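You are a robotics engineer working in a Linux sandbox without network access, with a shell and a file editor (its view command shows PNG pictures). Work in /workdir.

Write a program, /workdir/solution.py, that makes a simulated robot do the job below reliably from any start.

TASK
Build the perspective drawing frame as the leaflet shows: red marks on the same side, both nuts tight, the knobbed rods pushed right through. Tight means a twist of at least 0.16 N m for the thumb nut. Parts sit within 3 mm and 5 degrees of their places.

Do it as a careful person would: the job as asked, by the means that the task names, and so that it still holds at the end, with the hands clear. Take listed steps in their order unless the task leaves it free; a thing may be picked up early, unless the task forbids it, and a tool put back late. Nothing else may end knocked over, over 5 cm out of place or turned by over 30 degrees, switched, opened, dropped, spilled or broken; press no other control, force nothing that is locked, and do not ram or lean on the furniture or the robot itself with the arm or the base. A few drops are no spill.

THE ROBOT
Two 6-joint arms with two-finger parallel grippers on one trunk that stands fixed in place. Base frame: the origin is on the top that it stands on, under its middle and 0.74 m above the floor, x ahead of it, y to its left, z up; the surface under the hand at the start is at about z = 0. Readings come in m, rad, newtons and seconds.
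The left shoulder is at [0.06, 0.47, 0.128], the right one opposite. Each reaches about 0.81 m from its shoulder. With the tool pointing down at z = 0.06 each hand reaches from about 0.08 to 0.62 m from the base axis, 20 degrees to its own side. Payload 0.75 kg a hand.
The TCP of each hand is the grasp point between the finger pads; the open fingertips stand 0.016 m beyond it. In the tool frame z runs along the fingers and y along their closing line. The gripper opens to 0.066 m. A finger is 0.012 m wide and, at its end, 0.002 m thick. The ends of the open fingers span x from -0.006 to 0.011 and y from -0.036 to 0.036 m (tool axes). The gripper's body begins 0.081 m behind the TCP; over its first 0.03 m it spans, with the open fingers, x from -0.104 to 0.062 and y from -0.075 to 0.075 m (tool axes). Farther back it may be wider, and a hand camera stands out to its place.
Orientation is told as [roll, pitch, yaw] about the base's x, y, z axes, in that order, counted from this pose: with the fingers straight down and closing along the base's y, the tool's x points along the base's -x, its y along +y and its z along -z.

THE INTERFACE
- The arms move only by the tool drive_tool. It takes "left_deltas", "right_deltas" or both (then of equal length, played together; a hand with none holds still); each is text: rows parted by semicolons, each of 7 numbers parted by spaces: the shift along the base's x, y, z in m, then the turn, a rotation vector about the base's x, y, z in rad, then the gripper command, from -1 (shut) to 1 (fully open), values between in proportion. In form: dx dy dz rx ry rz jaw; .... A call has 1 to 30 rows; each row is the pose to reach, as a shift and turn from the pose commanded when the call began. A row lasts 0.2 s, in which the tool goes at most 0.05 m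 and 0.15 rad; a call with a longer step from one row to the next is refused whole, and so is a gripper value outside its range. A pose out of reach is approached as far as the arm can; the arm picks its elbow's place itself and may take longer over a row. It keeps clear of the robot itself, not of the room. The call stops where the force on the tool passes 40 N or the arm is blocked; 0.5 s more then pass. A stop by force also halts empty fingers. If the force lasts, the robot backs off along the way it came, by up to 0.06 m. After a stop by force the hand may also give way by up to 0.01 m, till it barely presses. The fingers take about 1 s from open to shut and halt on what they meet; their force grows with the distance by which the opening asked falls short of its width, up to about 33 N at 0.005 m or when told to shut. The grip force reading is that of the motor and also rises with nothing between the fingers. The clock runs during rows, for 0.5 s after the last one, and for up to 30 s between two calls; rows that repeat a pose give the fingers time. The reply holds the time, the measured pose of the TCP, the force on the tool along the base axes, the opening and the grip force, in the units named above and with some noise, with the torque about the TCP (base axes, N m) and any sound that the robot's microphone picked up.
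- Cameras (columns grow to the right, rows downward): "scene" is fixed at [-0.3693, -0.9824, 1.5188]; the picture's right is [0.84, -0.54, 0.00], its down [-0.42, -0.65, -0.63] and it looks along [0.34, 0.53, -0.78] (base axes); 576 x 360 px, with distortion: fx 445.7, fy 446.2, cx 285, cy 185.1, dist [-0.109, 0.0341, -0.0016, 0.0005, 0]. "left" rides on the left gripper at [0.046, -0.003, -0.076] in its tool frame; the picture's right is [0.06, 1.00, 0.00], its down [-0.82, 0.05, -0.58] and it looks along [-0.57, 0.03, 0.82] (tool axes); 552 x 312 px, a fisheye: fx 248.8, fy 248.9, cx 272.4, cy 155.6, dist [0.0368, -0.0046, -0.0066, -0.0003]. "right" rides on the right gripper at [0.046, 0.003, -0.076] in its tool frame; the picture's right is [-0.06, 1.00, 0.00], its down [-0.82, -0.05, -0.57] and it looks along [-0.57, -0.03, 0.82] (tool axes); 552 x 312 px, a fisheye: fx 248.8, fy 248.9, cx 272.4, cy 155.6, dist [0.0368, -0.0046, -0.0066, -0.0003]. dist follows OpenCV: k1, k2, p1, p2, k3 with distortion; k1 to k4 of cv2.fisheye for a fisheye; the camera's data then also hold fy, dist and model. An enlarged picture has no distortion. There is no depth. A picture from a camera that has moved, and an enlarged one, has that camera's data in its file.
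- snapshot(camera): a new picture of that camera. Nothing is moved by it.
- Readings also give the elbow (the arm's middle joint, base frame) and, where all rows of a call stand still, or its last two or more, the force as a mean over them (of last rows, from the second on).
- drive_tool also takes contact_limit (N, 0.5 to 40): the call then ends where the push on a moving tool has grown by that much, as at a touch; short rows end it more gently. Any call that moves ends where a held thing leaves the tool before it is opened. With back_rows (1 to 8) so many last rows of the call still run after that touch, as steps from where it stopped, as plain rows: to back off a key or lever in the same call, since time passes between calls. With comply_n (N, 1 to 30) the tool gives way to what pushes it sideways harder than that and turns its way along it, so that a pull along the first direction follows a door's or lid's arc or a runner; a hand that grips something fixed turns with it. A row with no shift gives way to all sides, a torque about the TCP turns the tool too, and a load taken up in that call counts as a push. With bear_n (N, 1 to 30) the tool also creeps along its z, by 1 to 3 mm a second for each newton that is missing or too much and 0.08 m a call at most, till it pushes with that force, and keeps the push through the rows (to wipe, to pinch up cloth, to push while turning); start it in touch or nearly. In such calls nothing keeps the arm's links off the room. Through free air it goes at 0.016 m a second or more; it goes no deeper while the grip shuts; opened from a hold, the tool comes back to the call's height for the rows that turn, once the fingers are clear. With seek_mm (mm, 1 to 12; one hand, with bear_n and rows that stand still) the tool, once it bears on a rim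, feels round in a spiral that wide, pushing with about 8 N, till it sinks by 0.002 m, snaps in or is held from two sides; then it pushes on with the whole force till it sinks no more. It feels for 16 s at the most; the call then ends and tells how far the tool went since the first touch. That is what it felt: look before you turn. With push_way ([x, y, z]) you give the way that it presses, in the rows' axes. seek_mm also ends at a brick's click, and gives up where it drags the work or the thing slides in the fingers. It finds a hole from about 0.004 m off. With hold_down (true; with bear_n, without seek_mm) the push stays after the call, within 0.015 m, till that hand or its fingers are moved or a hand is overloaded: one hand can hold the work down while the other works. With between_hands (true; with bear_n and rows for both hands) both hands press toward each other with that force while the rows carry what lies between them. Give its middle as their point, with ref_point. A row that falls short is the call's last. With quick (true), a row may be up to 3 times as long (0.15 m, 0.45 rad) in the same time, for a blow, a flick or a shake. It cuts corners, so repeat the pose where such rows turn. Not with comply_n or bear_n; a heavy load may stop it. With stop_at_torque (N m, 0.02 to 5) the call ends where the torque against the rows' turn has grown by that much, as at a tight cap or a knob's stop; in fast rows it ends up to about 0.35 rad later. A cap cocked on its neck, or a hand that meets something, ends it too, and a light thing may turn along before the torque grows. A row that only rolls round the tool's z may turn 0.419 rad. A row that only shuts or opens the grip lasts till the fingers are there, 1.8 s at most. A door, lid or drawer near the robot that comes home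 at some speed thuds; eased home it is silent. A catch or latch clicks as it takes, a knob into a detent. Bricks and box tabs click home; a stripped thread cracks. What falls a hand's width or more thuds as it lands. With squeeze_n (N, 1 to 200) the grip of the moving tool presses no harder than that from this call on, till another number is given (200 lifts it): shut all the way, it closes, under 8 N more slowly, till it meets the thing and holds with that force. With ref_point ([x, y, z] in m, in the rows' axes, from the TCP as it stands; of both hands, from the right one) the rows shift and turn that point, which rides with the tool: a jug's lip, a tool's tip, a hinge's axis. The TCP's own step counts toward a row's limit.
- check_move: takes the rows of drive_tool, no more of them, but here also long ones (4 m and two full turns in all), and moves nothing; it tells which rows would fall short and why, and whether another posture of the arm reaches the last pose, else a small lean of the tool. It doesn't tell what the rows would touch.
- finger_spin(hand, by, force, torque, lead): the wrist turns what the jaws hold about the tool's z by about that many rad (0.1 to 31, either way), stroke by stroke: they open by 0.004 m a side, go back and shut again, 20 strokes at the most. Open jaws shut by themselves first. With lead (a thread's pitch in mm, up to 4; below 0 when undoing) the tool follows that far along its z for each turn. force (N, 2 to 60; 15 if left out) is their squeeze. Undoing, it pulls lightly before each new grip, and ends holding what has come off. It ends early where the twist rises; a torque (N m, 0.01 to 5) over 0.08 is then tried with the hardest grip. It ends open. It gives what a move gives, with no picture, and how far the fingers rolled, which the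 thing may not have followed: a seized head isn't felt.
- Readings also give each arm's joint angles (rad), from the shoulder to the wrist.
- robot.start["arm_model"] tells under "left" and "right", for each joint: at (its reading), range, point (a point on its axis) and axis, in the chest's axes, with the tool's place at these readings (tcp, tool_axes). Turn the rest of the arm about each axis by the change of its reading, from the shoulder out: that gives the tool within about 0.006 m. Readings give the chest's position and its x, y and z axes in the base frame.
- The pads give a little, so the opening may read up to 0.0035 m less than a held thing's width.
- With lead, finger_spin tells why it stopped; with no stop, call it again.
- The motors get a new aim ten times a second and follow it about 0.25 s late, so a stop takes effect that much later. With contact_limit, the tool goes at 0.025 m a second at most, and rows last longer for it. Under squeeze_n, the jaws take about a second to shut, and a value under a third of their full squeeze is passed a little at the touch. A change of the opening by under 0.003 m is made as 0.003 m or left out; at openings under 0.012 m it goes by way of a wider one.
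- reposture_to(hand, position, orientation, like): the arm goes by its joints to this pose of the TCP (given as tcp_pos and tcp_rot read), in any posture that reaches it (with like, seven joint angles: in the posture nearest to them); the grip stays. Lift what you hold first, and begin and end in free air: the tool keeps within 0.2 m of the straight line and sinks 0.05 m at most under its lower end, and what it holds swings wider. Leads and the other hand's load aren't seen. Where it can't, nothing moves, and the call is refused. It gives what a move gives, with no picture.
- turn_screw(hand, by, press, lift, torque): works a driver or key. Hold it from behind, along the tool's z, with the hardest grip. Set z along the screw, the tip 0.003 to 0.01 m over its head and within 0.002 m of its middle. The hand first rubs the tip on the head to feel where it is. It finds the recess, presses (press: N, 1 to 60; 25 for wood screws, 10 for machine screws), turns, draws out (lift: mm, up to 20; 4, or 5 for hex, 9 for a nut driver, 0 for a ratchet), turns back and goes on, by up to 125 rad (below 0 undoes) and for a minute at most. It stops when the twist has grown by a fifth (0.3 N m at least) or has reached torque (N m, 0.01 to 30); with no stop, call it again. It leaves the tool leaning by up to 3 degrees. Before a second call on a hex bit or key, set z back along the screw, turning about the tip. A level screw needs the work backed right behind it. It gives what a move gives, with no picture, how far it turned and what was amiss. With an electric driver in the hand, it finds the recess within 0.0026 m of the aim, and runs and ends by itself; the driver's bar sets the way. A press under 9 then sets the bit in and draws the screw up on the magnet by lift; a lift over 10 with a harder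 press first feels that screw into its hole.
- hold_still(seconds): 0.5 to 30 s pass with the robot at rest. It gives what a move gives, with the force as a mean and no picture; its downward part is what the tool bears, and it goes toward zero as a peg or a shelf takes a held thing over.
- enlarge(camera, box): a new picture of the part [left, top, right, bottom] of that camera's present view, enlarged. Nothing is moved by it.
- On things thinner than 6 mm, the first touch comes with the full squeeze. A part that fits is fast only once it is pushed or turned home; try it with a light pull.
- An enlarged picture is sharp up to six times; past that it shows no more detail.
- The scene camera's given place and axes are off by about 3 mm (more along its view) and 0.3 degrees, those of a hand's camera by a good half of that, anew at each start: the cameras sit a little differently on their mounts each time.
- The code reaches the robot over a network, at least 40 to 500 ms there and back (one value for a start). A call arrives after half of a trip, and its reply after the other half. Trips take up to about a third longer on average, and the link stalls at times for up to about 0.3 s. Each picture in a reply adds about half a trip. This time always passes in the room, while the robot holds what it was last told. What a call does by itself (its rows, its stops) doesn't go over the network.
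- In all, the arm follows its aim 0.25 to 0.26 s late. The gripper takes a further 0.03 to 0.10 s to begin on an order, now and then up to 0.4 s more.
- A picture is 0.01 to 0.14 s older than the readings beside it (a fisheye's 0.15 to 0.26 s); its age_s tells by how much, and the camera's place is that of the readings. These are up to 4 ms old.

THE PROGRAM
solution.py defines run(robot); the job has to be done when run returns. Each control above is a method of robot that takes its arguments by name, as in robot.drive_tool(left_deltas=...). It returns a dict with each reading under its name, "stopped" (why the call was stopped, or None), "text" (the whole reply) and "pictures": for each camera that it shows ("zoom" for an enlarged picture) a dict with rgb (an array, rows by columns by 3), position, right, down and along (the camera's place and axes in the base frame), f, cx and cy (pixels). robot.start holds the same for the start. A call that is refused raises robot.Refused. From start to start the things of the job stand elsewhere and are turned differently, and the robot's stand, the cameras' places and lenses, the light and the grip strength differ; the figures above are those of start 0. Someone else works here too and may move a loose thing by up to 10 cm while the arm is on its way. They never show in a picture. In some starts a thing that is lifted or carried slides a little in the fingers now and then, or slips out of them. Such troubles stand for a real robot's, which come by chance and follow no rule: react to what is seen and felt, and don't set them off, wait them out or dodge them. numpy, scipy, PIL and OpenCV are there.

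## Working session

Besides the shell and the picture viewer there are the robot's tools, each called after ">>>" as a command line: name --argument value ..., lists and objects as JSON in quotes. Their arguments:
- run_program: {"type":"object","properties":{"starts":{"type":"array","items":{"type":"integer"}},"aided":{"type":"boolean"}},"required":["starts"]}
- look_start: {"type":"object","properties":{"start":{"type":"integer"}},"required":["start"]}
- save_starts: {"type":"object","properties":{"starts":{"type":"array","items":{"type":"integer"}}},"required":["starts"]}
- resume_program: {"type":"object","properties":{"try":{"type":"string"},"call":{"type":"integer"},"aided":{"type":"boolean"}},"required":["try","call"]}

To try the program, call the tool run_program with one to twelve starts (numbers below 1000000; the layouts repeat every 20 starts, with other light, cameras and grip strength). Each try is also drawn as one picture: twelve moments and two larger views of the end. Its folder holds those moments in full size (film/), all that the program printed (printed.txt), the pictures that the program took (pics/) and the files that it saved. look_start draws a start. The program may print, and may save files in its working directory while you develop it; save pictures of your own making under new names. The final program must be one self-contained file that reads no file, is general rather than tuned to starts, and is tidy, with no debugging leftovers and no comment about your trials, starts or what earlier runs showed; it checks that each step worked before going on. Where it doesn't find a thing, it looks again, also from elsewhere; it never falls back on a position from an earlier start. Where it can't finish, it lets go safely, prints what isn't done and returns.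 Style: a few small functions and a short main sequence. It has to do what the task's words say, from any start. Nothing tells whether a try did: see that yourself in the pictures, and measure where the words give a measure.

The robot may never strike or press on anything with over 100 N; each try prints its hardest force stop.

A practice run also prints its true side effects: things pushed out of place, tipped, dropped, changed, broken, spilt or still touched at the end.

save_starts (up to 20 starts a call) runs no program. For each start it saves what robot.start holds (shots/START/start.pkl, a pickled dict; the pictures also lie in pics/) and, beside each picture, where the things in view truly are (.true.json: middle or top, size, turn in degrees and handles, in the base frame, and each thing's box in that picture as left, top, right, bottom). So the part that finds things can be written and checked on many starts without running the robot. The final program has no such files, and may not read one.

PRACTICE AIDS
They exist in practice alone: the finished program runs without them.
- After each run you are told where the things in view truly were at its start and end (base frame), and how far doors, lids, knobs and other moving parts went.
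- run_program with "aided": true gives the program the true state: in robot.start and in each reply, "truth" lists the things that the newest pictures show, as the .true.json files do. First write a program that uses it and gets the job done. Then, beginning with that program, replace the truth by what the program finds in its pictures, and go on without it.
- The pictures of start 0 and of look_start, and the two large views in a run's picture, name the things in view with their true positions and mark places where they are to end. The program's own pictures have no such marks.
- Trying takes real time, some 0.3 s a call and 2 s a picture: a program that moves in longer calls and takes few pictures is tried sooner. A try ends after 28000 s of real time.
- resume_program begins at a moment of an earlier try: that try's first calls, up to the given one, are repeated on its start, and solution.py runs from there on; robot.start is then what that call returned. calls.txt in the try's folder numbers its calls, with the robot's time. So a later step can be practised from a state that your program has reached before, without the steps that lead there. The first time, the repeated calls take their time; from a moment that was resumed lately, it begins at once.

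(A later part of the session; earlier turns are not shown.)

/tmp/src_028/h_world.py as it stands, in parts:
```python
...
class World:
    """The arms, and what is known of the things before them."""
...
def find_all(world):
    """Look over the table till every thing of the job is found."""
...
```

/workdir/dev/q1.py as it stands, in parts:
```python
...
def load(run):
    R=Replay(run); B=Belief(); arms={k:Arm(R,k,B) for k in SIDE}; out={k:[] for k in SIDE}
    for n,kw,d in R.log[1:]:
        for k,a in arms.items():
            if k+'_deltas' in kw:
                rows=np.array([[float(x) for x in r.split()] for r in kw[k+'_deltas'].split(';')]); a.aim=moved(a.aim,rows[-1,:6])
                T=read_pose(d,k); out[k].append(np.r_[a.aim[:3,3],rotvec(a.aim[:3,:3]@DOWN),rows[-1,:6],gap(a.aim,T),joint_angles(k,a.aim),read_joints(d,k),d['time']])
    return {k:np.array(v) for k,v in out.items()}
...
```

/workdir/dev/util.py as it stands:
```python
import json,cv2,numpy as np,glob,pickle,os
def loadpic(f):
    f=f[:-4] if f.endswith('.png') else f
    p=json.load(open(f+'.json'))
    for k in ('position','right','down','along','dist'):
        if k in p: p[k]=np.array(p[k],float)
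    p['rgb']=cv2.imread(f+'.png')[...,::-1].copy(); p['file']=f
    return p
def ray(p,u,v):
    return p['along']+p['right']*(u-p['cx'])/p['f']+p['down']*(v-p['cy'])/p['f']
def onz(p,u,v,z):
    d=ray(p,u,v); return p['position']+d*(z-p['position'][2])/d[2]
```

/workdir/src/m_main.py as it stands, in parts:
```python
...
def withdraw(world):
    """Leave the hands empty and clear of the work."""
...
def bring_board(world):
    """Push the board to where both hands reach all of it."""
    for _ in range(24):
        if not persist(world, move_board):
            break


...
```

```bash
cd /workdir; cat src/j_board.py src/l_check.py src/m_main.py
```

```text
# ---------------------------------------------------------------- pushing the board within reach

WORK_POSE, WORK_LEEWAY = np.array([0.22, 0.025, -90 * DEG]), np.array([0.025, 0.035, 13 * DEG])
PUSHES = [turn(Z * way * DEG) @ at(-depth, share * (half - 18), 27) @ turn(-Y * tilt * DEG) @ pose(DOWN) @ at(7.3, 0, 0.9)
          for way, depth, half in ((0, 120, 100), (90, 100, 120), (180, 120, 100), (270, 100, 120))
          for share in (-1, -0.5, 0, 0.5, 1) for tilt in (12, -4)]
BOARD_FRICTION, FRICTION_RADIUS, STAND_OFF, MOST_LAG = 20.0, 0.125, 0.014, 0.036
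STROKE_STEP, STROKE_STEPS, SLANTS = 0.012, 7, np.array([-18, 0, 18]) * DEG
FRAME = Shape().block((-110, 50, 37), (110, 86, 190))
Stroke = collections.namedtuple("Stroke", "side hand heading track")
MAP_CELL, MAP_CORNER = 0.003, np.array([-0.3, -0.75])


def lever(hand, heading):
    """The lever about the board's middle of a push at this heading in the board's axes."""
    return hand[0, 3] * np.sin(heading) - hand[1, 3] * np.cos(heading)


def slide(states, hand, heading):
    """Where the board (x, y, yaw) goes when it is pushed one step."""
    rate = lever(hand, heading) / FRICTION_RADIUS ** 2
    way = states[..., 2] + heading + rate * STROKE_STEP / 2
    return states + STROKE_STEP * np.stack([np.cos(way), np.sin(way), rate + 0 * way], -1)


def sliding_force(states, hand, heading):
    way = states[..., 2] + heading
    return BOARD_FRICTION / np.hypot(1, lever(hand, heading) / FRICTION_RADIUS) * np.array([np.cos(way), np.sin(way), 0 * way])


def stood_off(hand):
    return shift(unit(hand[:3, 0] * (1, 1, 0)) * STAND_OFF) @ hand


def distance_map(bodies, above):
    """Distances on the table to the parts of the bodies that stand higher than above; below zero inside them."""
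    free = np.ones((500, 400), np.uint8)
    for corners in merged(bodies).corners:
        points = np.linspace(corners[:, None], corners[None], 12).reshape(-1, 3)
        cells = np.round((points[points[:, 2] >= above, :2] - MAP_CORNER) / MAP_CELL).astype(np.int32)
        if len(cells):
            cv2.fillConvexPoly(free, cv2.convexHull(cells), 0)
    return (cv2.distanceTransform(free, cv2.DIST_L2, 5) - cv2.distanceTransform(1 - free, cv2.DIST_L2, 5)) * MAP_CELL


def placed(states, points):
    c, s = np.cos(states[..., 2:]), np.sin(states[..., 2:])
    return states[..., :1] + c * points[:, 0] - s * points[:, 1], states[..., 1:2] + s * points[:, 0] + c * points[:, 1]


def map_clearance(distances, states, shape):
    """How far the box round a shape that rides with the board is from things."""
    lo, hi = shape[:, :2].min(0), shape[:, :2].max(0)
    corners = np.array([lo, (hi[0], lo[1]), hi, (lo[0], hi[1])])
    rim = np.linspace(corners, np.roll(corners, 1, 0), 12, endpoint=False).reshape(-1, 2)
    column, row = ((v - corner) / MAP_CELL + 0.5 for v, corner in zip(placed(states, rim), MAP_CORNER))
    return distances[np.clip(row, 0, 499).astype(int), np.clip(column, 0, 399).astype(int)].min(-1)


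def misfit(states, stock):
    """A cost for working with the board here: off the work pose, or with the frame close to parts still to be fetched."""
    off = states - WORK_POSE
    off[..., 2] = wrap(off[..., 2])
    x, y = placed(states, np.array([(-0.091, 0.065)]))
    near = np.hypot(x - stock[:, 0], y - stock[:, 1]).min(-1)
    return ((off / WORK_LEEWAY) ** 2).sum(-1) + (np.maximum(0.115 - near, 0) / 0.012) ** 2


def board_poses(states):
    T = np.zeros((*states.shape[:-1], 4, 4)) + np.eye(4)
    T[..., 0, 0] = T[..., 1, 1] = np.cos(states[..., 2])
    T[..., 1, 0], T[..., 0, 1], T[..., :2, 3] = np.sin(states[..., 2]), -np.sin(states[..., 2]), states[..., :2]
    return T


def free_strokes(states, side, hand, low, tall):
    """Headings, tracks (step, state, heading) of strokes from these states, and at which of their steps they may end."""
    headings = yaw_of(hand) + math.pi + SLANTS
    track = [np.repeat(states[:, None], len(headings), 1)]
    for _ in range(STROKE_STEPS):
        track.append(slide(track[-1], hand, headings))
    track, steps = np.array(track), np.arange(STROKE_STEPS + 1)[:, None, None]
    room, corners = map_clearance(low, track, KINDS["board"].shape.skin), hand_shape(0).corners
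    good = room >= np.minimum(0.012 + 0.0015 * steps, room[0] + 0.0005 * steps)
    good &= map_clearance(tall, track, apply(stood_off(hand), np.vstack(corners[:3]))) > 0.008
    good &= map_clearance(low, track, apply(stood_off(hand), np.vstack(corners[4::2]))) > 0.012
    poses, (fx, fy, _) = board_poses(track) @ hand, sliding_force(track, hand, headings)
    x, y, _ = np.moveaxis(poses[..., :3, 3] - shoulder(side), -1, 0)
    q = joint_angles(side, poses)
    good &= within_limits(q, 0.15) & (np.abs(q - q[0]).max(-1) < 2) & (np.abs(x * fy - y * fx) * np.hypot(x, y) < MOST_LAG * STIFFNESS[0])
    good = np.logical_and.accumulate(good)
    good[good] = within_limits(joint_angles(side, shift(Z * BACK) @ board_poses(track[good]) @ stood_off(hand)), 0.1)
    return headings, track, good & good[0] & (steps > 0)


def strokes_from(states, low, tall, stock):
    """The strokes that start at one of the states and hit nothing, best first: misfit at the end, index of the state, stroke."""
    groups, ranks = [], []
    for side in SIDE:
        reach = np.array([within_limits(joint_angles(side, board_poses(states) @ hand), 0.15) for hand in PUSHES])
        reach[1::2] &= ~reach[::2]
        for hand, reached in zip(PUSHES, map(np.flatnonzero, reach)):
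            if len(reached):
                headings, track, good = free_strokes(states[reached], side, hand, low, tall)
                ranks.append(np.c_[misfit(track[good], stock), np.full(good.sum(), len(groups)), np.argwhere(good)])
                groups.append((side, hand, headings, reached, track))
    ranks = np.vstack(ranks + [np.zeros((0, 5))])
    for rank in ranks[np.argsort(ranks[:, 0])]:
        group, steps, state, slant = rank[1:].astype(int)
        side, hand, headings, reached, track = groups[group]
        yield rank[0], reached[state], Stroke(side, hand, headings[slant], track[:steps + 1, state, slant].copy())


def plan_strokes(board, bodies):
    """The cost and the strokes of a good way to push the board to the work pose, past the bodies."""
    low, tall = distance_map(bodies, -1), distance_map(bodies, 0.07)
    stock = np.array([body.world[:3, 3] for body in bodies if body.parent])
    first = np.array([*board.T[:2, 3], yaw_of(board.T)])
    best, beam, met = (misfit(first, stock) - 0.5, []), [(first, [])], set()
    for count in range(1, 12):
        if best[0] < 0.5 * count or not beam:
            break
        before, beam = beam, []
        for value, index, stroke in strokes_from(np.array([state for state, _ in before]), low, tall, stock):
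            cell = tuple(np.round(stroke.track[-1] / (0.014, 0.014, 0.1)))
            if cell not in met:
                met.add(cell)
                beam.append((stroke.track[-1], before[index][1] + [stroke]))
                best = min(best, (value + 0.5 * count, beam[-1][1]), key=lambda plan: plan[0])
            if len(beam) == 250:
                break
    return best


def push_board(world, board, stroke):
    """Make one stroke with the shut fingers against the board's side, and see where the board has gone."""
    arm, hand, track = world.arms[list(SIDE).index(stroke.side)], stroke.hand, stroke.track
    world.park(world.other(arm))
    arm.jaw = 0
    world.travel(arm, shift(Z * BACK) @ board.T @ stood_off(hand))
    world.confirm(arm, board, apply(board.T, hand[:3, 3] / 2), 0.7)
    track = [board.T @ inv(flat(*track[0])) @ flat(*state) for state in track]
    arm.settle(board.T @ stood_off(hand), Z * 0.012)
    arm.glide(board.T @ hand, 0.005)
    states = np.array([(*T[:2, 3], yaw_of(T)) for T in track])
    places = np.interp(np.arange(-2, len(track) - 0.9, 0.5), *[range(len(track))] * 2)
    joints = np.array([arm.joints_for(T @ hand) for T in track])
    forces = sliding_force(states, hand, stroke.heading).T
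    ramp = np.minimum(np.arange(1, len(places) + 1) / 5, 1)
    arm.follow([(joints[math.floor(k)] + joints[math.ceil(k)]) / 2 for k in places],
               [np.r_[(forces[int(k)] + 2 * Z) * share, 0, 0, 0] for k, share in zip(places, ramp)])
    board.T = min(track, key=lambda T: norm(gap(T @ hand, arm.hand.T)[:2]))
    world.belief.loosen(board, ON_TOP * 2)
    arm.relax()
    arm.glide(stood_off(arm.hand.T))
    arm.glide(shift(Z * BACK) @ arm.hand.T)
    world.confirm(arm, board, apply(board.T, hand[:3, 3] / 2), 0.7)


def move_board(world):
    """Make a stroke toward the work pose, or set aside a small part that is in the way; tells whether there was a need."""
    board = world.named("board")[0]
    loose = [thing for thing in world.things if thing.kind.holds and thing.parent is None]
    cost, strokes = plan_strokes(board, world.obstacles(board))
    if cost > 3:
        easy, unhindered = plan_strokes(board, [body for body in world.obstacles(board) if body not in loose])
        swept = [Body("board", board.shape, flat(*state)) for stroke in unhindered for state in stroke.track[1:]]
        if easy < cost - 3 and any(set_aside(world, part, swept + [Body("frame", FRAME, parent=swept[-1])]) for part in loose):
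            return True
    if strokes:
        push_board(world, board, strokes[0])
    return bool(strokes) or any(set_aside(world, part, [Body("frame", FRAME, parent=board)]) for part in loose)


# ---------------------------------------------------------------- checking the work

ASTRAY = {"upright": spread((0.2, 0.2, 0.3), (1, 0.2, 1)), "rail": spread((0.3, 2, 0.2), (1, 0, 0.3)),
          "nut": spread((0.2, 0.2, 1), 0), "knobbed rod": spread((0.2, 1, 3), (0.2, 0, 0)), "rod": spread(0.2, (1, 1, 0)),
          "post": spread((0.2, 0.2, 2), 0.5), "peep sight": spread((0.2, 0.2, 2), 1)}
INSPECTION = (((95, 65, 115), (0.5, -0.55, 0.65)), ((-80, 65, 115), (-0.5, -0.55, 0.65)), ((0, -75, 55), (0.6, 0.2, 0.75)))
TOLERANCE = 1.8 * MM


def stray(part):
    """How far a part that is built in stands from its place."""
    middle = part.shape.skin.mean(0)
    return norm(apply(part.T, middle) - apply(part.seat.pose, middle))


def inspect(world):
    """Look the frame over; gives the parts that are off their places."""
    board, parts = world.named("board")[0], [thing for thing in world.things if thing.built]
    for part in parts:
        world.belief.loosen(part, ASTRAY[part.name])
    for point, (x, y, z) in INSPECTION:
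        sides = [board.T[:3, :3] @ side for side in ((x, y, z), (x, -y, z))]
        view = world.look_from(apply(board.T, np.multiply(point, MM)), sides, 0.2, 0.6)
        world.belief.loosen(board, spread((1, 1, 0), (0, 0, 0.4)))
        for thing in [board] + parts:
            world.fit(view, thing)
    note('INSPECT', *[f'{p.name[:3]}{f1(apply(p.T, p.shape.skin.mean(0)) - apply(p.seat.pose, p.shape.skin.mean(0)))}' for p in parts])
    return [part for part in parts if part.name in ("knobbed rod", "post", "peep sight", "rail") and stray(part) > TOLERANCE]


def true_up(world):
    """Press home what has shifted since it was built in; the rail comes last, as it sets the frame upright."""
    for _ in range(4):
        strays = inspect(world)
        if not strays:
            return
        for part in sorted(strays, key=lambda part: part.name == "rail"):
            push_home(world, part, part.seat)
    raise Trouble("not in place: " + ", ".join(part.name for part in strays))


# ---------------------------------------------------------------- when something goes wrong

def put_back(world, arm):
    """Return the held part to where it was taken from."""
    parent, T = arm.held.origin
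    if parent and parent.name == "stand":
        fit_in(world, arm, Seat(parent, T, [30 * MM - apply(T, arm.held.shape.skin)[:, 2].min()], 1 * MM, SLACK[arm.held.name]))
    else:
        put_down(world, arm, parent.world @ T if parent else T)


def find_again(world, thing, views):
    """Whether the pictures show the thing: where it was, or resting elsewhere on the table or the board's slab."""
    search, heights = Search(world, thing, views), (0, 25 * MM) if thing.kind.holds else (0,)
    return search.stays() or not thing.built and search.finds([shift(Z * h) @ rest for rest in thing.kind.rests for h in heights])


def look_again(world):
    """Look the table over anew, and search for what is no longer where it was."""
    doubted, views = [thing for thing in world.things if thing.parent is None or thing is world.in_work], []
    for stations in (SURVEY, SECOND_SURVEY):
        views += world.survey(stations)
        doubted = [thing for thing in doubted if not find_again(world, thing, views)]
        if all(thing.built or thing.name == "leaflet" for thing in doubted):
            return
    raise Trouble("lost: " + ", ".join(thing.name for thing in doubted))


def recover(world, keep):
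    """Get ready for a new attempt, with the part still in the hand if it is to be kept."""
    for arm in world.arms:
        if arm.held and not arm.holding:
            arm.held.parent, arm.held.T = arm.held.origin
            world.belief.reset(arm.held, spread(2, 2))
            arm.held = None
        if arm.held and keep:
            return
        if arm.held:
            put_back(world, arm)
        arm.rise(HIGH)
    look_again(world)


def persist(world, action, *args):
    """Do an action, with a few new attempts if it fails."""
    for attempt in range(4):
        try:
            return action(world, *args)
        except Trouble:
            recover(world, keep=action is install and attempt % 2 == 0)
    action(world, *args)


def withdraw(world):
    """Leave the hands empty and clear of the work."""
    for arm in world.arms:
        try:
            if arm.holding:
                put_back(world, arm)
            arm.jaw = OPEN
            world.park(arm)
        except Trouble as trouble:
            print("The hand is not clear:", trouble)


def bring_board(world):
    """Push the board to where both hands reach all of it."""
    for _ in range(24):
        if not persist(world, move_board):
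            break


def build(world):
    for step in itertools.islice(steps(world), sum(thing.built for thing in world.things), None):
        persist(world, install, *step)


def run(robot):
    world = World(robot)
    try:
        find_all(world)
        bring_board(world)
        build(world)
        persist(world, true_up)
    except (Trouble, robot.Refused) as trouble:
        print("Not done:", trouble)
    withdraw(world)
```

```bash
cd /workdir; cat dev/trace.py dev/log.py dev/mk.sh dev/rs.py dev/b2.py dev/b3.py dev/mock.py dev/p1.py; cat dev/sum.sh dev/tr.sh dev/ov.sh
```

```text
# ---- development tracing
import traceback, os
TR=open('trace.txt','w'); ST=dict(n=0,L=None,view=None,drawn=[],t0=time.process_time())
def note(*a):
    print(f"[{len(ST['L'].log)-1} {ST['L'].last['time']:.0f}s]",*a,file=TR,flush=True)
def f1(v,k=1e3): return '('+' '.join(f'{x*k:.1f}' for x in v)+')'
def d6(d): return f1(d[:3])+f1(d[3:],1/DEG)
def overlay():
    v=ST['view']
    if v is None: return
    im=np.ascontiguousarray((255*(v.rgb[...,::-1]/255)**0.75).astype(np.uint8))
    for px,good in ST['drawn']:
        for p,g in zip(px,good): cv2.circle(im,(int(round(p[0])),int(round(p[1]))),0 if g else 1,(0,255,0) if g else (0,0,255),-1)
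    cv2.putText(im,str(v.call),(4,18),0,0.6,(0,255,255),2); cv2.imwrite(f'o{v.call:04d}.jpg',im,[1,88]); ST['view']=None; ST['drawn']=[]
_pic=Arm.picture
def pic_(self,point,half):
    overlay(); v=_pic(self,point,half); v.call=len(ST['L'].log)-1; ST['view']=v; return v
Arm.picture=pic_
_bfit=Belief.fit
def bfit_(self,view,body,others,least):
    before=inv(view.camera.world)@body.world; f=_bfit(self,view,body,others,least)
    c=body.shape.skin.mean(0); d=np.r_[view.camera.world[:3,:3]@(apply(f.result,c)-apply(before,c)),view.camera.world[:3,:3]@gap(before,f.result)[3:]]
    if f.seen>0 or view is ST['view']: note(f'   fit@{view.call} {body.name} {f.share:.2f}x{f.seen:.0f} moved {d6(d)}','' if f.share>=least else 'REJECTED')
    if view is ST['view']:
        b=Body('b',body.shape,view.camera.world@f.result); t=edge_points(view,b,[o for o in others if o is not body])
        if len(t):
            _,px,n,dk=image_edges(view,b,t); off,w=nearest_edges(edge_strength(view,px,n,dk,2),1.2); ST['drawn'].append((px,(w>0)&(np.abs(off)<1.5)))
    return f
Belief.fit=bfit_
_follow=Arm.follow
def follow_(self,joints,push=None,**o):
    r=_follow(self,joints,push,**o); T=arm_frames(self.side,joints[-1])[0]
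    note(f'   {self.side[0]} n{len(joints)} to {f1(T[:3,3])} miss {d6(gap(T,self.hand.T))} F{f1(self.force,1)} op {self.opening*1e3:.1f}','' if push is None else 'push',r or ''); return r
Arm.follow=follow_
def traced(owner,name,show=lambda *a,**k:'',after=lambda r,*a,**k:None):
    f=getattr(owner,name) if owner else globals()[name]
    def g(*a,**k):
        s=show(*a,**k)
        if s is not None: note(name,s)
        try: r=f(*a,**k)
        except Trouble as e: note('TROUBLE in',name,e); raise
        s=after(r,*a,**k)
        if s is not None: note(name,'->',s)
        return r
    setattr(owner,name,g) if owner else globals().__setitem__(name,g)
def where(t): return f'{t.name} {f1(t.middle)} yaw {yaw_of(t.world)/DEG:.1f} z {f1(t.world[:3,2],1)}'
def tilt_(h): return round(math.copysign(angle(h.pose[:3,2],-Z),-h.pose[2,0])/DEG)
traced(None,'fetch',lambda w,p,c:f'{where(p)} by {c.arm.side} tilt {tilt_(c.hold)} w {c.hold.width*1e3:.0f} cost {c.cost:.1f} cpu {time.process_time()-ST["t0"]:.0f}',lambda r,w,p,c:f'opening {c.arm.opening*1e3:.1f}')
traced(None,'put_down',lambda w,a,g:f1(g[:3,3]))
traced(None,'push_board',lambda w,b,s:f'{s.side} {f1(s.track[0][:2])} {s.track[0][2]/DEG:.0f} to {f1(s.track[-1][:2])} {s.track[-1][2]/DEG:.0f} at {f1(s.hand[:3,3])} heading {s.heading/DEG%360:.0f} cpu {time.process_time()-ST["t0"]:.0f}',lambda r,w,b,s:f'{f1(b.T[:2,3])} {yaw_of(b.T)/DEG:.0f}')
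traced(None,'install',lambda w,n,*a,**k:dump(w) or '===== '+n,lambda r,*a,**k:'done')
traced(Search,'finds',lambda *a,**k:None,lambda r,s,*a,**k:where(s.thing) if r else f'{s.thing.name} NOT FOUND')
traced(None,'recover',lambda w,keep:f'keep={keep}')
traced(None,'bring_board',lambda w:dump(w) or '=====')
traced(None,'true_up',lambda w:dump(w) or '=====')
traced(None,'push_home',lambda w,p,*a:p.name)
traced(Search,'stays',lambda *a:None,lambda r,s:None if r else s.thing.name+' GONE')
traced(Fitting,'line_up',lambda f,*a:None,lambda r,f,*a:f1(f.off))
traced(Fitting,'enter',lambda f,*a:None,lambda r,f,m:f'{m*1e3:.0f} {r} {f1(f.off)}')
traced(Fitting,'wiggle',lambda f,*a:f'{a} at {f1(f.off)}')
traced(Fitting,'press_home',lambda f,*a:None,lambda r,f:f'{r} {f1(f.off)}')
_stt=swing_to_tip
def swing_to_tip(view,rod,pivot):
    a=rod.world; _stt(view,rod,pivot); note('   tip swung',f1(rod.world[:3,3]-a[:3,3]))
_thrust=Arm.thrust
def thrust_(self,T,back,end,*a):
    _thrust(self,T,back,end,*a)
    if self.held:
        p=self.held; tip=Z*p.shape.skin[:,2].min(); note('peck',p.name,f1(apply(inv(end@p.T)@p.world,tip)-tip))
Arm.thrust=thrust_
traced(Fitting,'look',lambda *a:None,lambda r,f,*a:f'{r} off {f1(f.off)}{f1(gap(np.eye(4),inv(f.goal)@f.part.world)[3:],1/DEG)}')
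import io, base64, zlib, sys
class _P(pickle.Pickler):
    def persistent_id(s,o):
        if o is ST['L']: return ('robot',)
        if isinstance(o,type) and o.__name__ in globals() and globals()[o.__name__] is o: return ('class',o.__name__)
        if isinstance(o,Kind): return ('kind',next(n for n,k in KINDS.items() if k is o))
        if isinstance(o,Shape): return ('shape',next((n for n,k in KINDS.items() if k.shape is o),None))
        if isinstance(o,dict) and 'pictures' in o: return ('reply',)
class _U(pickle.Unpickler):
    def persistent_load(s,p):
        return {'robot':lambda:ST['L'],'class':lambda:globals()[p[1]],'kind':lambda:KINDS[p[1]],'shape':lambda:KINDS[p[1]].shape if p[1] else robot_shape(),'reply':lambda:ST['L'].start}[p[0]]()
def dump(w):
    if ST['L'].log[-1][0]!='drive_tool': w.arms[0].grip(w.arms[0].jaw)
    b=io.BytesIO(); _P(b).dump((w,LENS_DATA,ST['L'].base+len(ST['L'].log)-1)); open(f"state{ST['L'].base+len(ST['L'].log)-1:04d}.b64",'wb').write(base64.b64encode(zlib.compress(b.getvalue())))
STATE=None
def old_state(w):
    w.in_work=getattr(w,'in_work',None)
    for a in w.arms: a.sag_doubt=getattr(a,'sag_doubt',1.0)
    for step in itertools.islice(steps(w),sum(t.__dict__.get('built',0) for t in w.things)):
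        min((t for t in w.named(step[0]) if t.__dict__.get('built')),key=lambda t:norm(t.T[:3,3]-step[1].pose[:3,3])).seat=step[1]
def main(L): _run(L)
def resumed(w): build(w); persist(w,true_up); withdraw(w)
_run=run
def run(robot):
    global LENS_DATA
    L=ST['L']=Log(robot); L.base=0
    try:
        if STATE:
            w,LENS_DATA,L.base=_U(io.BytesIO(zlib.decompress(base64.b64decode(STATE[min(STATE,key=lambda t:abs(t-robot.start['time']))])))).load()
            L.start={**robot.start,'pictures':{k:{**v,'rgb':np.zeros((312,552,3))} for k,v in LENS_DATA.items()}}; [setattr(t,'seat',t.__dict__.get('seat')) for t in w.things]; old_state(w); w.now()
            try: resumed(w)
            except Trouble as t: print('Not done:',t)
        else:
            LENS_DATA={s:{k:v for k,v in robot.start['pictures'][s].items() if k!='rgb'} for s in SIDE}; main(L)
    except Exception: traceback.print_exc(); traceback.print_exc(file=TR)
    finally: overlay(); L.save(); note('cpu',time.process_time()-ST['t0']); TR.close()

import pickle, time
class Log:
    def __init__(s,robot):
        s.robot=robot; s.log=[]; s.start=s.last=robot.start; s.Refused=robot.Refused; s.add('start',{},robot.start)
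    def add(s,name,kw,r):
        d={k:v for k,v in r.items() if k!='pictures'}
        d['pictures']={c:{k:v for k,v in p.items() if k!='rgb'} for c,p in r.get('pictures',{}).items()}
        s.log.append((name,kw,d))
        if 'left_tcp_pos' in r: s.last=r
    def __getattr__(s,name):
        f=getattr(s.robot,name)
        def g(**kw):
            r=f(**kw); s.add(name,kw,r); return r
        return g
    def save(s): pickle.dump(s.log,open('log.pkl','wb'))
def text(rows): return "; ".join(" ".join(f"{v:.5f}" for v in r) for r in rows)
def tool(p,yaw=0,tilt=0): return pose(rot(Z*yaw)@rot(-Y*tilt)@DOWN,p)
np.set_printoptions(precision=1,suppress=True,linewidth=200)
BOARDS=[[0.271, -0.028], [0.309, 0.025], [0.334, -0.016], [0.384, 0.043], [0.226, 0.078], [0.342, 0.003], [0.361, -0.023], [0.247, 0.069], [0.371, -0.044], [0.308, 0.022], [0.252, 0.072], [0.238, 0.032], [0.331, -0.044], [0.27, 0.011], [0.189, 0.087], [0.205, 0.03], [0.171, 0.011], [0.357, -0.127], [0.287, 0.029], [0.384, -0.003]]
def layout(robot):
    b=[t['centre'][:2] for t in robot.start['truth'] if 'board' in t['name']][0]
    return int(np.argmin(np.linalg.norm(np.array(BOARDS)-b,axis=1)))
#!/bin/bash
cd /workdir; cat src/[a-y]_*.py dev/log.py "$@" > solution.py; python3 -m py_compile solution.py
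"""rs.py run:state ... [scripts]: build a solution that resumes at those states"""
import sys,glob,subprocess,os
os.chdir('/workdir'); S={}
for a in sys.argv[1:]:
    if ':' in a:
        run,n=a.split(':'); d=glob.glob(f'runs/{run}*')[0]
        t=[float(l.split()[1]) for l in open(d+'/calls.txt') if l.split()[0]==n][0]; S[t]=open(f'{d}/state{int(n):04d}.b64').read(); print(os.path.basename(d),n,t)
open('/tmp/state.py','w').write(f'STATE={S!r}\n')
subprocess.run(['dev/mk.sh','dev/trace.py','/tmp/state.py']+[a for a in sys.argv[1:] if ':' not in a])
from tw import *
def pull(W,board,st):
    state=np.array([*board.T[:2,3],yaw_of(board.T)]); g=st.hand; low=distance_map(W.obstacles(board),0); c=1
    for a,b in zip(st.track,st.track[1:]):
        for _ in range(3):
            e=flat(*state)[:2,:2].T@((flat(*b)@g)[:2,3]-(flat(*a)@g)[:2,3])/3*0.95; r=np.array([-g[1,3],g[0,3]])/(FRICTION_RADIUS*k)
            v=np.linalg.solve(np.eye(2)+np.outer(r,r),e); state=state+np.r_[flat(*state)[:2,:2]@v,r@v/(FRICTION_RADIUS*k)]
            c=min(c,map_clearance(low,state,board.shape.skin))
    board.T=flat(*state); out.append(st.side[0]+str(len(st.track)-1)+('!%.0f'%(c*1e3) if c<0.006 else '')); V and print(out[-1],state*(1e3,1e3,57.3),st.track[-1]*(1e3,1e3,57.3),time.time()-t0,flush=True)
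S.push_board=pull; V=os.environ.get('V')
def carry_to(W,part,carry,goals): part.T=goals[carry.goal]; out.append(f'[{part.name}]')
S.carry_to=carry_to
for s in map(int,sys.argv[1:]):
    W=true_world(s); rng=np.random.default_rng(s); out=[]; t0=time.time(); k=rng.uniform(0.9,1.1)
    S.bring_board(W); b=W.named('board')[0].T
    print(s,' '.join(out),f'B({b[0,3]*1e3:.0f},{b[1,3]*1e3:.0f},{yaw_of(b)/DEG:.0f}) {time.time()-t0:.0f}s',flush=True)
from tw import *
W=true_world(int(sys.argv[1])); board=W.named('board')[0]; bodies=[b for b in W.obstacles(board) if b.name not in ('nut','post','rail')]
low,tall=distance_map(bodies,-1),distance_map(bodies,0.07); stock=np.array([b.world[:3,3] for b in bodies if b.parent])
st=np.array([[*board.T[:2,3],yaw_of(board.T)]]); print(st, map_clearance(low,st,board.shape.skin))
seen={}
for v,i,s in strokes_from(st,low,tall,stock):
    k=(s.side,tuple((s.hand[:2,3]*1e3).round()),round(s.heading/DEG%360))
    seen[k]=max(seen.get(k,0),len(s.track)-1)
for k,v in sorted(seen.items()): print(k[0][0],int(k[1][0]),int(k[1][1]),k[2],v,end=' | ')
print(); c,ss=plan_strokes(board,bodies); print(c,[(s.side,(s.track[-1]*(1e3,1e3,57.3)).round()) for s in ss])
im=np.dstack([np.clip(low*3000,0,255),np.clip(tall*3000,0,255),np.clip(low*3000,0,255)]).astype(np.uint8)
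x,y=placed(st[0],np.array([(-.12,-.1),(.12,-.1),(.12,.1),(-.12,.1)])); cv2.polylines(im,[np.round((np.c_[x,y]-MAP_CORNER)/MAP_CELL).astype(np.int32)],True,(0,0,255))
cv2.imwrite('/workdir/v/a.png',im.transpose(1,0,2)[::-1,::-1])
"""Kinematic stand-in for the robot: checks reach and code only."""
from base import *
import pickle,json,copy
class Mock:
    class Refused(Exception): pass
    def __init__(s,start):
        s.start=pickle.load(open(f'/workdir/shots/{start}/start.pkl','rb'))
        s.start['truth']=json.load(open(f'/workdir/shots/{start}/pics/000_scene.true.json'))['things']
        s.T={k:read_pose(s.start,k) for k in SIDE}; s.q={k:read_joints(s.start,k) for k in SIDE}; s.jaw={k:OPEN for k in SIDE}; s.time=0; s.calls=0; s.shots=0
        s.mount={k:inv(s.T[k])@camera_pose(s.start['pictures'][k]) for k in SIDE}
    def reply(s):
        r=dict(stopped=None,text='',pictures={},time=s.time); s.calls+=1
        for k in SIDE:
            r[k+'_tcp_pos']=s.T[k][:3,3]; r[k+'_tcp_rot']=Rotation.from_matrix(s.T[k][:3,:3]@DOWN).as_euler('xyz'); r[k+'_joint angles']=np.insert(s.q[k],2,0)
            r[k+'_opening']=s.jaw[k]; r[k+'_force']=[0,0,0]; r[k+'_torque']=[0,0,0]; r[k+'_grasp_force']=0
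        return r
    def drive_tool(s,**kw):
        for k in SIDE:
            if k+'_deltas' in kw:
                rows=np.array([[float(x) for x in r.split()] for r in kw[k+'_deltas'].split(';')]); T0=s.T[k]
                for r in rows:
                    T=moved(T0,r[:6]); q=joint_angles(k,T)
                    if np.isnan(q).any() or (q<JOINT_LOW).any() or (q>JOINT_HIGH).any() or np.abs(q-s.q[k]).max()>0.5: print('MOCK bad row',k,T[:3,3]*1e3,q,s.q[k])
                    if not np.isnan(q).any(): s.q[k]=q
                    s.T[k]=T
                s.jaw[k]=(rows[-1,6]+1)/2*OPEN
        s.time+=0.2*len(rows)+0.7
        return s.reply()
    def enlarge(s,camera,box):
        s.shots+=1
        C=s.T[camera]@s.mount[camera] if camera in SIDE else camera_pose(s.start['pictures']['scene'])
        return dict(pictures=dict(zoom=dict(rgb=np.zeros((64,64,3),np.uint8),f=50,cx=32,cy=32,position=C[:3,3],right=C[:3,0],down=C[:3,1],along=C[:3,2])))
    def __getattr__(s,n): return lambda **kw:s.reply()
if __name__=='__main__':
    import os; os.chdir('/tmp'); G={}; exec(compile(open('/workdir/solution.py').read(),'/workdir/solution.py','exec'),G); m=Mock(int(sys.argv[1])); G['run'](m); print(m.time,m.calls,m.shots)
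from tw import *
import traceback
S.DROOP[:]=0; S.dead_band=lambda s,q:np.zeros(6); S.STIFFNESS[:]=1e9
S.World.look=lambda self,arm,p,h,b:[True]*len(b)
S.note=S.f1=S.d6=lambda *a:None
S.run_down=lambda f,h:S.leave_nut(f,0,S.BACK); S.look_at_held=lambda *a:True; S.Fitting.look=lambda *a:True; S.World.fit=lambda *a:type('F',(),dict(share=1,seen=100)); S.persist=lambda w,a,*k:a(w,*k)
f0=S.fetch; out=[]
def tilt(h): return round(math.copysign(angle(h.pose[:3,2],-Z),-h.pose[2,0])/DEG)
def fetch(W,part,c):
    W.robot.width=c.hold.width-0.002; out.append(f'{part.name[:3]}:{c.arm.side[0]}{tilt(c.hold)}/{c.cost:.1f}'); f0(W,part,c)
S.fetch=fetch
p0=S.put_down
def put_down(W,arm,goal): out.append(f'>({goal[0,3]*1e3:.0f},{goal[1,3]*1e3:.0f},{goal[2,3]*1e3:.0f})'); p0(W,arm,goal)
S.put_down=put_down
r0=Mock.reply
def reply(s):
    r=r0(s)
    for k in SIDE:
        if r[k+'_opening']<1e-4: r[k+'_opening']=getattr(s,'width') if 'width' in s.__dict__ else 0
    return r
Mock.reply=reply
for s in map(int,sys.argv[1:]):
    W=true_world(s); out.clear(); t0=time.time()
    try:
        S.bring_board(W); b=W.named('board')[0].T; out.append(f'B({b[0,3]*1e3:.0f},{b[1,3]*1e3:.0f},{yaw_of(b)/DEG:.0f}) {time.time()-t0:.0f}s'); S.build(W); S.true_up(W); S.withdraw(W)
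    except S.Trouble as e: out.append('TROUBLE '+str(e))
    except Exception: traceback.print_exc()
    print(s,' '.join(out),f'| {time.time()-t0:.0f}s sim {W.robot.time:.0f}',flush=True)
#!/bin/bash
grep -v "fit@\|   [lr] n" /workdir/runs/$1*/trace.txt | cut -c1-${W:-260} | grep -v "look ->\|line_up\|tip swung\|install -> done\|fetch -> op" | awk '/ tw [0-9.-]* q6/{printf "%s%s ",$4,($7=="None"?"":$7); next}{print}'
#!/bin/bash
# tr.sh run from to [nofit]
awk -v a=$2 -v b=$3 '{n=substr($1,2)+0; if(n>=a&&n<=b)print}' /workdir/runs/$1*/trace.txt | cut -c1-${W:-190}
#!/bin/bash
# ov.sh run cols scale calls...  (nearest overlay at or after each call)
d=$(ls -d /workdir/runs/$1* | head -1); c=$2; s=$3; shift 3; F=()
for n in "$@"; do f=$(ls $d/o*.jpg | awk -F/ -v n=$n '{k=substr($NF,2,4)+0; if(k>=n){print; exit}}'); [ -n "$f" ] && F+=($f); done
python3 /workdir/dev/mont.py /workdir/v/a.png $c $s "${F[@]}"
```

```bash
cd /workdir; cat dev/lay.py | head -30; python3 - <<'E'
import json
for s in range(20):
    d=json.load(open(f'shots/{s}/pics/000_scene.true.json'))
    if s==0: print(type(d), list(d)[:3] if isinstance(d,dict) else d[:2])
E
```

```text
from base import *
import json
def things(s): return json.load(open(f'/workdir/shots/{s}/pics/000_scene.true.json'))['things']
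K=330
def px(P): P=np.asarray(P); return np.stack([165-P[...,1]*K,250-P[...,0]*K],-1).round().astype(np.int32)
def rect(im,T,lo,hi,col,th=1): cv2.polylines(im,[px(apply(T,[(lo[0],lo[1],0),(hi[0],lo[1],0),(hi[0],hi[1],0),(lo[0],hi[1],0)]))],True,col,th,cv2.LINE_AA)
def sheet(s):
    im=np.full((270,330,3),255,np.uint8); cv2.putText(im,str(s),(4,16),0,0.6,(0,0,0),2); cv2.rectangle(im,(0,0),(329,269),(0,0,0),1)
    for k in SIDE: cv2.circle(im,tuple(px(shoulder(k))),int(0.52*K),(220,220,220),1); cv2.circle(im,tuple(px(shoulder(k))),int(0.09*K),(100,100,100),1)
    cv2.circle(im,tuple(px([0,0,0])),int(0.05*K),(0,0,0),1)
    for t in things(s):
        T=flat(*t['centre'][:2],t['yaw']*DEG); h=np.array(t['size'])/2; n=t['name']
        if 'knobbed' in n: rect(im,T,(-.005,-.115),(.005,.115),(0,160,200)); continue
        rect(im,T,-h,h,(0,0,200) if 'board' in n else (200,0,0) if 'post' in n else (0,130,0) if 'nut' in n else (60,60,60))
        if 'board' in n:
            rect(im,T,(-.12,.04),(.12,.1),(0,0,200)); rect(im,T,(.1,.063),(.335,.067),(200,0,200))
    return im
if __name__=='__main__': grid([sheet(s) for s in range(20)],'/workdir/v/a.png',5)
<class 'dict'> ['time_s', 'things']
```

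```bash
cd /workdir/dev; python3 lay.py; cat tw.py base.py
```

```text
"""A world set up from the truth, with the kinematic mock."""
from mock import *
import json
def true_world(s):
    m=Mock(s); W=World(m); tr=m.start['truth']
    for t in tr:
        n=next((k for k in ('board','stand','rest','rail','leaflet','nut','post') if k in t['name']),None)
        if not n: continue
        T=flat(*t['centre'][:2],t['yaw']*DEG)
        if n=='post': T=T@at(0,0,14) if t['tilt']<45 else T@at(-16.5,0,0)@(lying(8,90) if t['foot_top_z'][1]<0.019 else lying(11))
        b=Thing(n,T); W.things.append(b); W.belief.reset(b,ON_TOP)
        for k,P in STOCK.get(n,[]): p=Thing(k,P,b); W.things.append(p); W.belief.reset(p,SLACK[k])
    for a in W.arms: a.glide(overhead(a.side,*PARK),0.02)
    return W
import sys,types,glob,time; sys.path.insert(0,'/workdir/dev')
from util import *; from draw import *
S=types.ModuleType('S'); exec(compile(''.join(open(f).read() for f in sorted(glob.glob('/workdir/src/[a-y]_*.py'))),'sol','exec'),S.__dict__)
globals().update({k:v for k,v in S.__dict__.items() if not k.startswith('__')})
np.set_printoptions(precision=2,suppress=True,linewidth=200)
U=np.r_[[MM]*3,[DEG]*3]
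def dims(D,keys,items,free,reaches=(8,6,4,3,2,2),prior=0.1):
    """items: (view, body, make_shape(D), others, setup); free: {body: cov}"""
    bodies=list(free); first=[b.T for b in bodies]; n=len(keys); N=n+6*len(bodies)
    for reach in reaches:
        H=np.zeros((N,N)); g=np.zeros(N); shares=[]
        for v,body,mk,others,setup in items:
            if setup: setup()
            sh=body.shape=mk(D); t=edge_points(v,body,others)
            if not len(t): continue
            pts,px,nrm,d=image_edges(v,body,t)
            off,w=nearest_edges(edge_strength(v,px,nrm,d,reach),0.7*reach); shares.append(((w>0)&(np.abs(off)<1.3)).mean()); w=w*t[:,9]/(1+(off/(0.6*reach))**2)**2
            eye=apply(inv(body.world),v.eye); L0=sh.edges(eye); a,b=L0[:,:3],L0[:,3:6]; u=b-a
            s=np.clip(((t[:,None,:3]-a)*u).sum(-1)/(u*u).sum(-1),0,1); dist=np.linalg.norm(a+s[...,None]*u-t[:,None,:3],axis=-1)+1e-3*(1-np.abs(t[:,3:6]@unit(u).T)); k=dist.argmin(1); s=s[np.arange(len(k)),k][:,None]
            J=np.zeros((len(k),N))
            for i,key in enumerate(keys):
                L1=mk({**D,key:D[key]+1e-2}).edges(eye)
                if len(L1)!=len(L0): continue
                J[:,i]=((v.project(apply(body.world,L1[k,:3]*(1-s)+L1[k,3:6]*s))-v.project(apply(body.world,L0[k,:3]*(1-s)+L0[k,3:6]*s)))*nrm).sum(1)/1e-2
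            for i,f in enumerate(bodies):
                if f in body.chain()+v.camera.chain(): J[:,n+6*i:n+6*i+6]=(pixel_rates(v,body,pts,[f])*nrm[:,:,None]).sum(1)
            H+=J.T@(J*w[:,None]); g+=J.T@(w*off)
        for i,(f,T) in enumerate(zip(bodies,first)):
            sl=slice(n+6*i,n+6*i+6); P=np.linalg.inv(free[f]); H[sl,sl]+=P; g[sl]-=P@gap(np.eye(4),inv(T)@f.T)
        H[:n,:n]+=np.eye(n)*prior; dl=np.linalg.solve(H,g)
        for key,x in zip(keys,dl): D[key]=D[key]+x
        for i,f in enumerate(bodies): f.T=f.T@twist(dl[n+6*i:n+6*i+6])
    print({k:(round(float(D[k]),2),round(float(s),2)) for k,s in zip(keys,np.sqrt(np.diag(np.linalg.inv(H))))},'share',np.percentile(shares,[0,10,50]))
```

View /workdir/v/a.png

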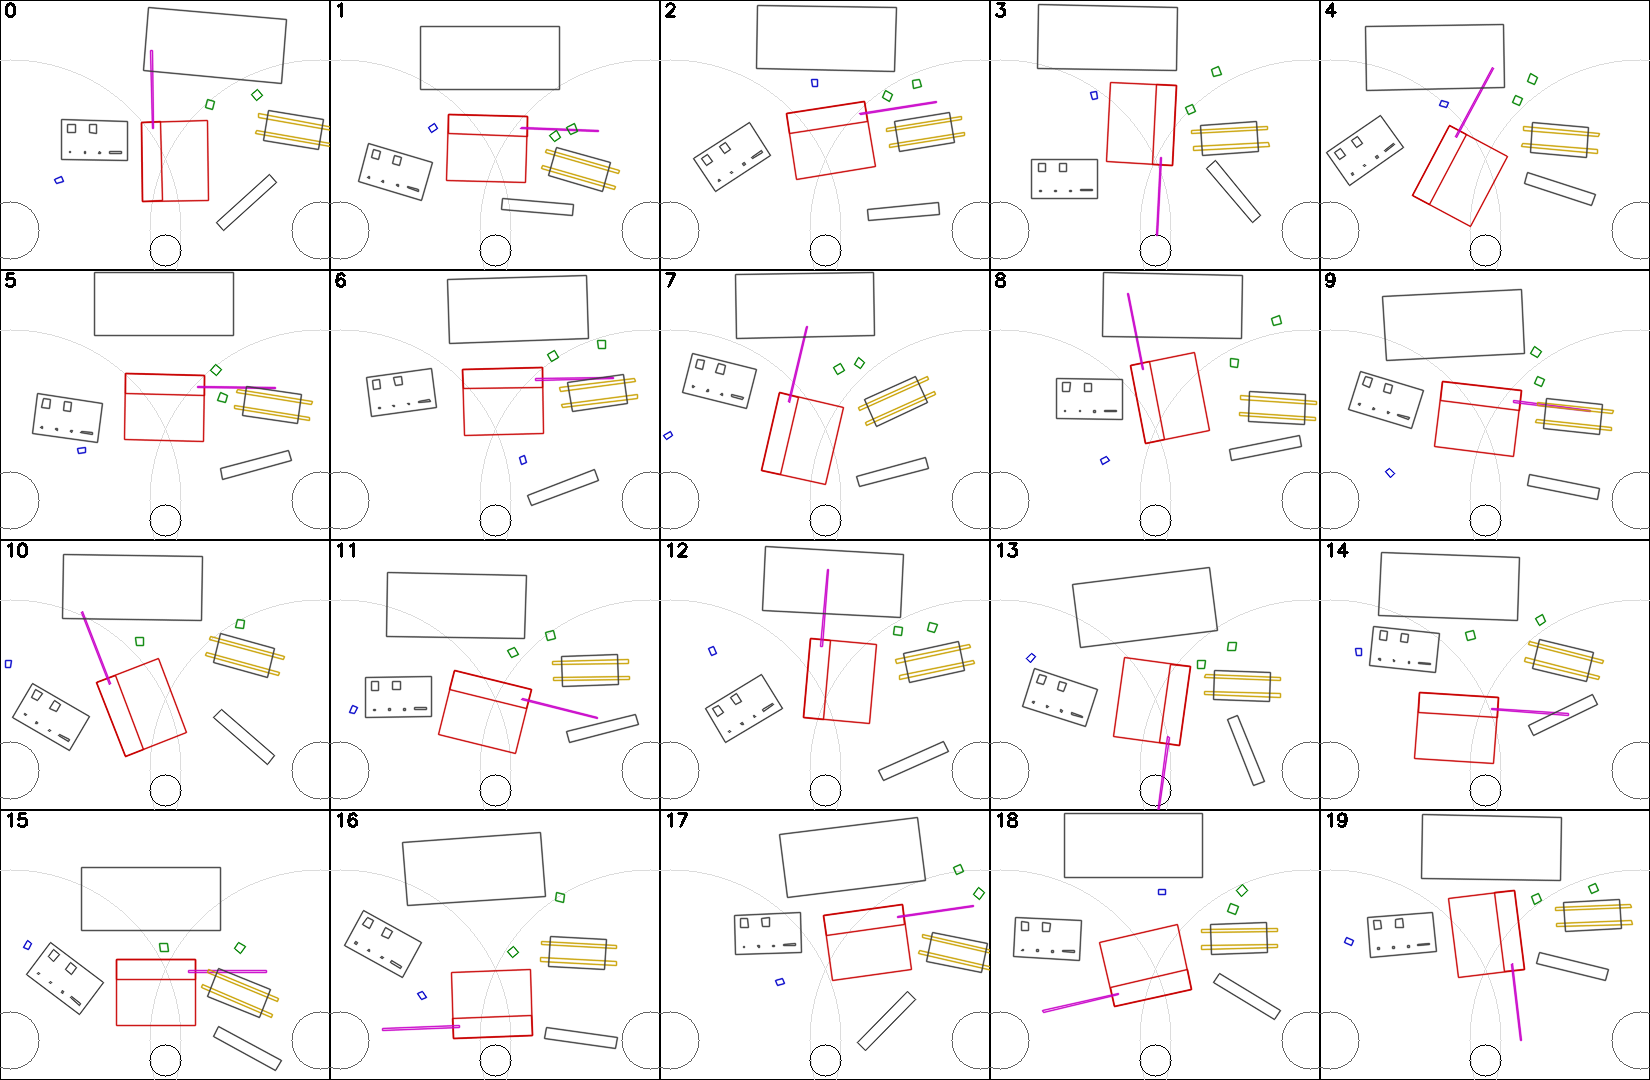

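```bash
cd /workdir; cat > /tmp/m_push.py <<'E'
def main(L):
    w=World(L); find_all(w); bring_board(w); withdraw(w)
E
dev/mk.sh dev/trace.py /tmp/m_push.py
```

```text
(no output)
```

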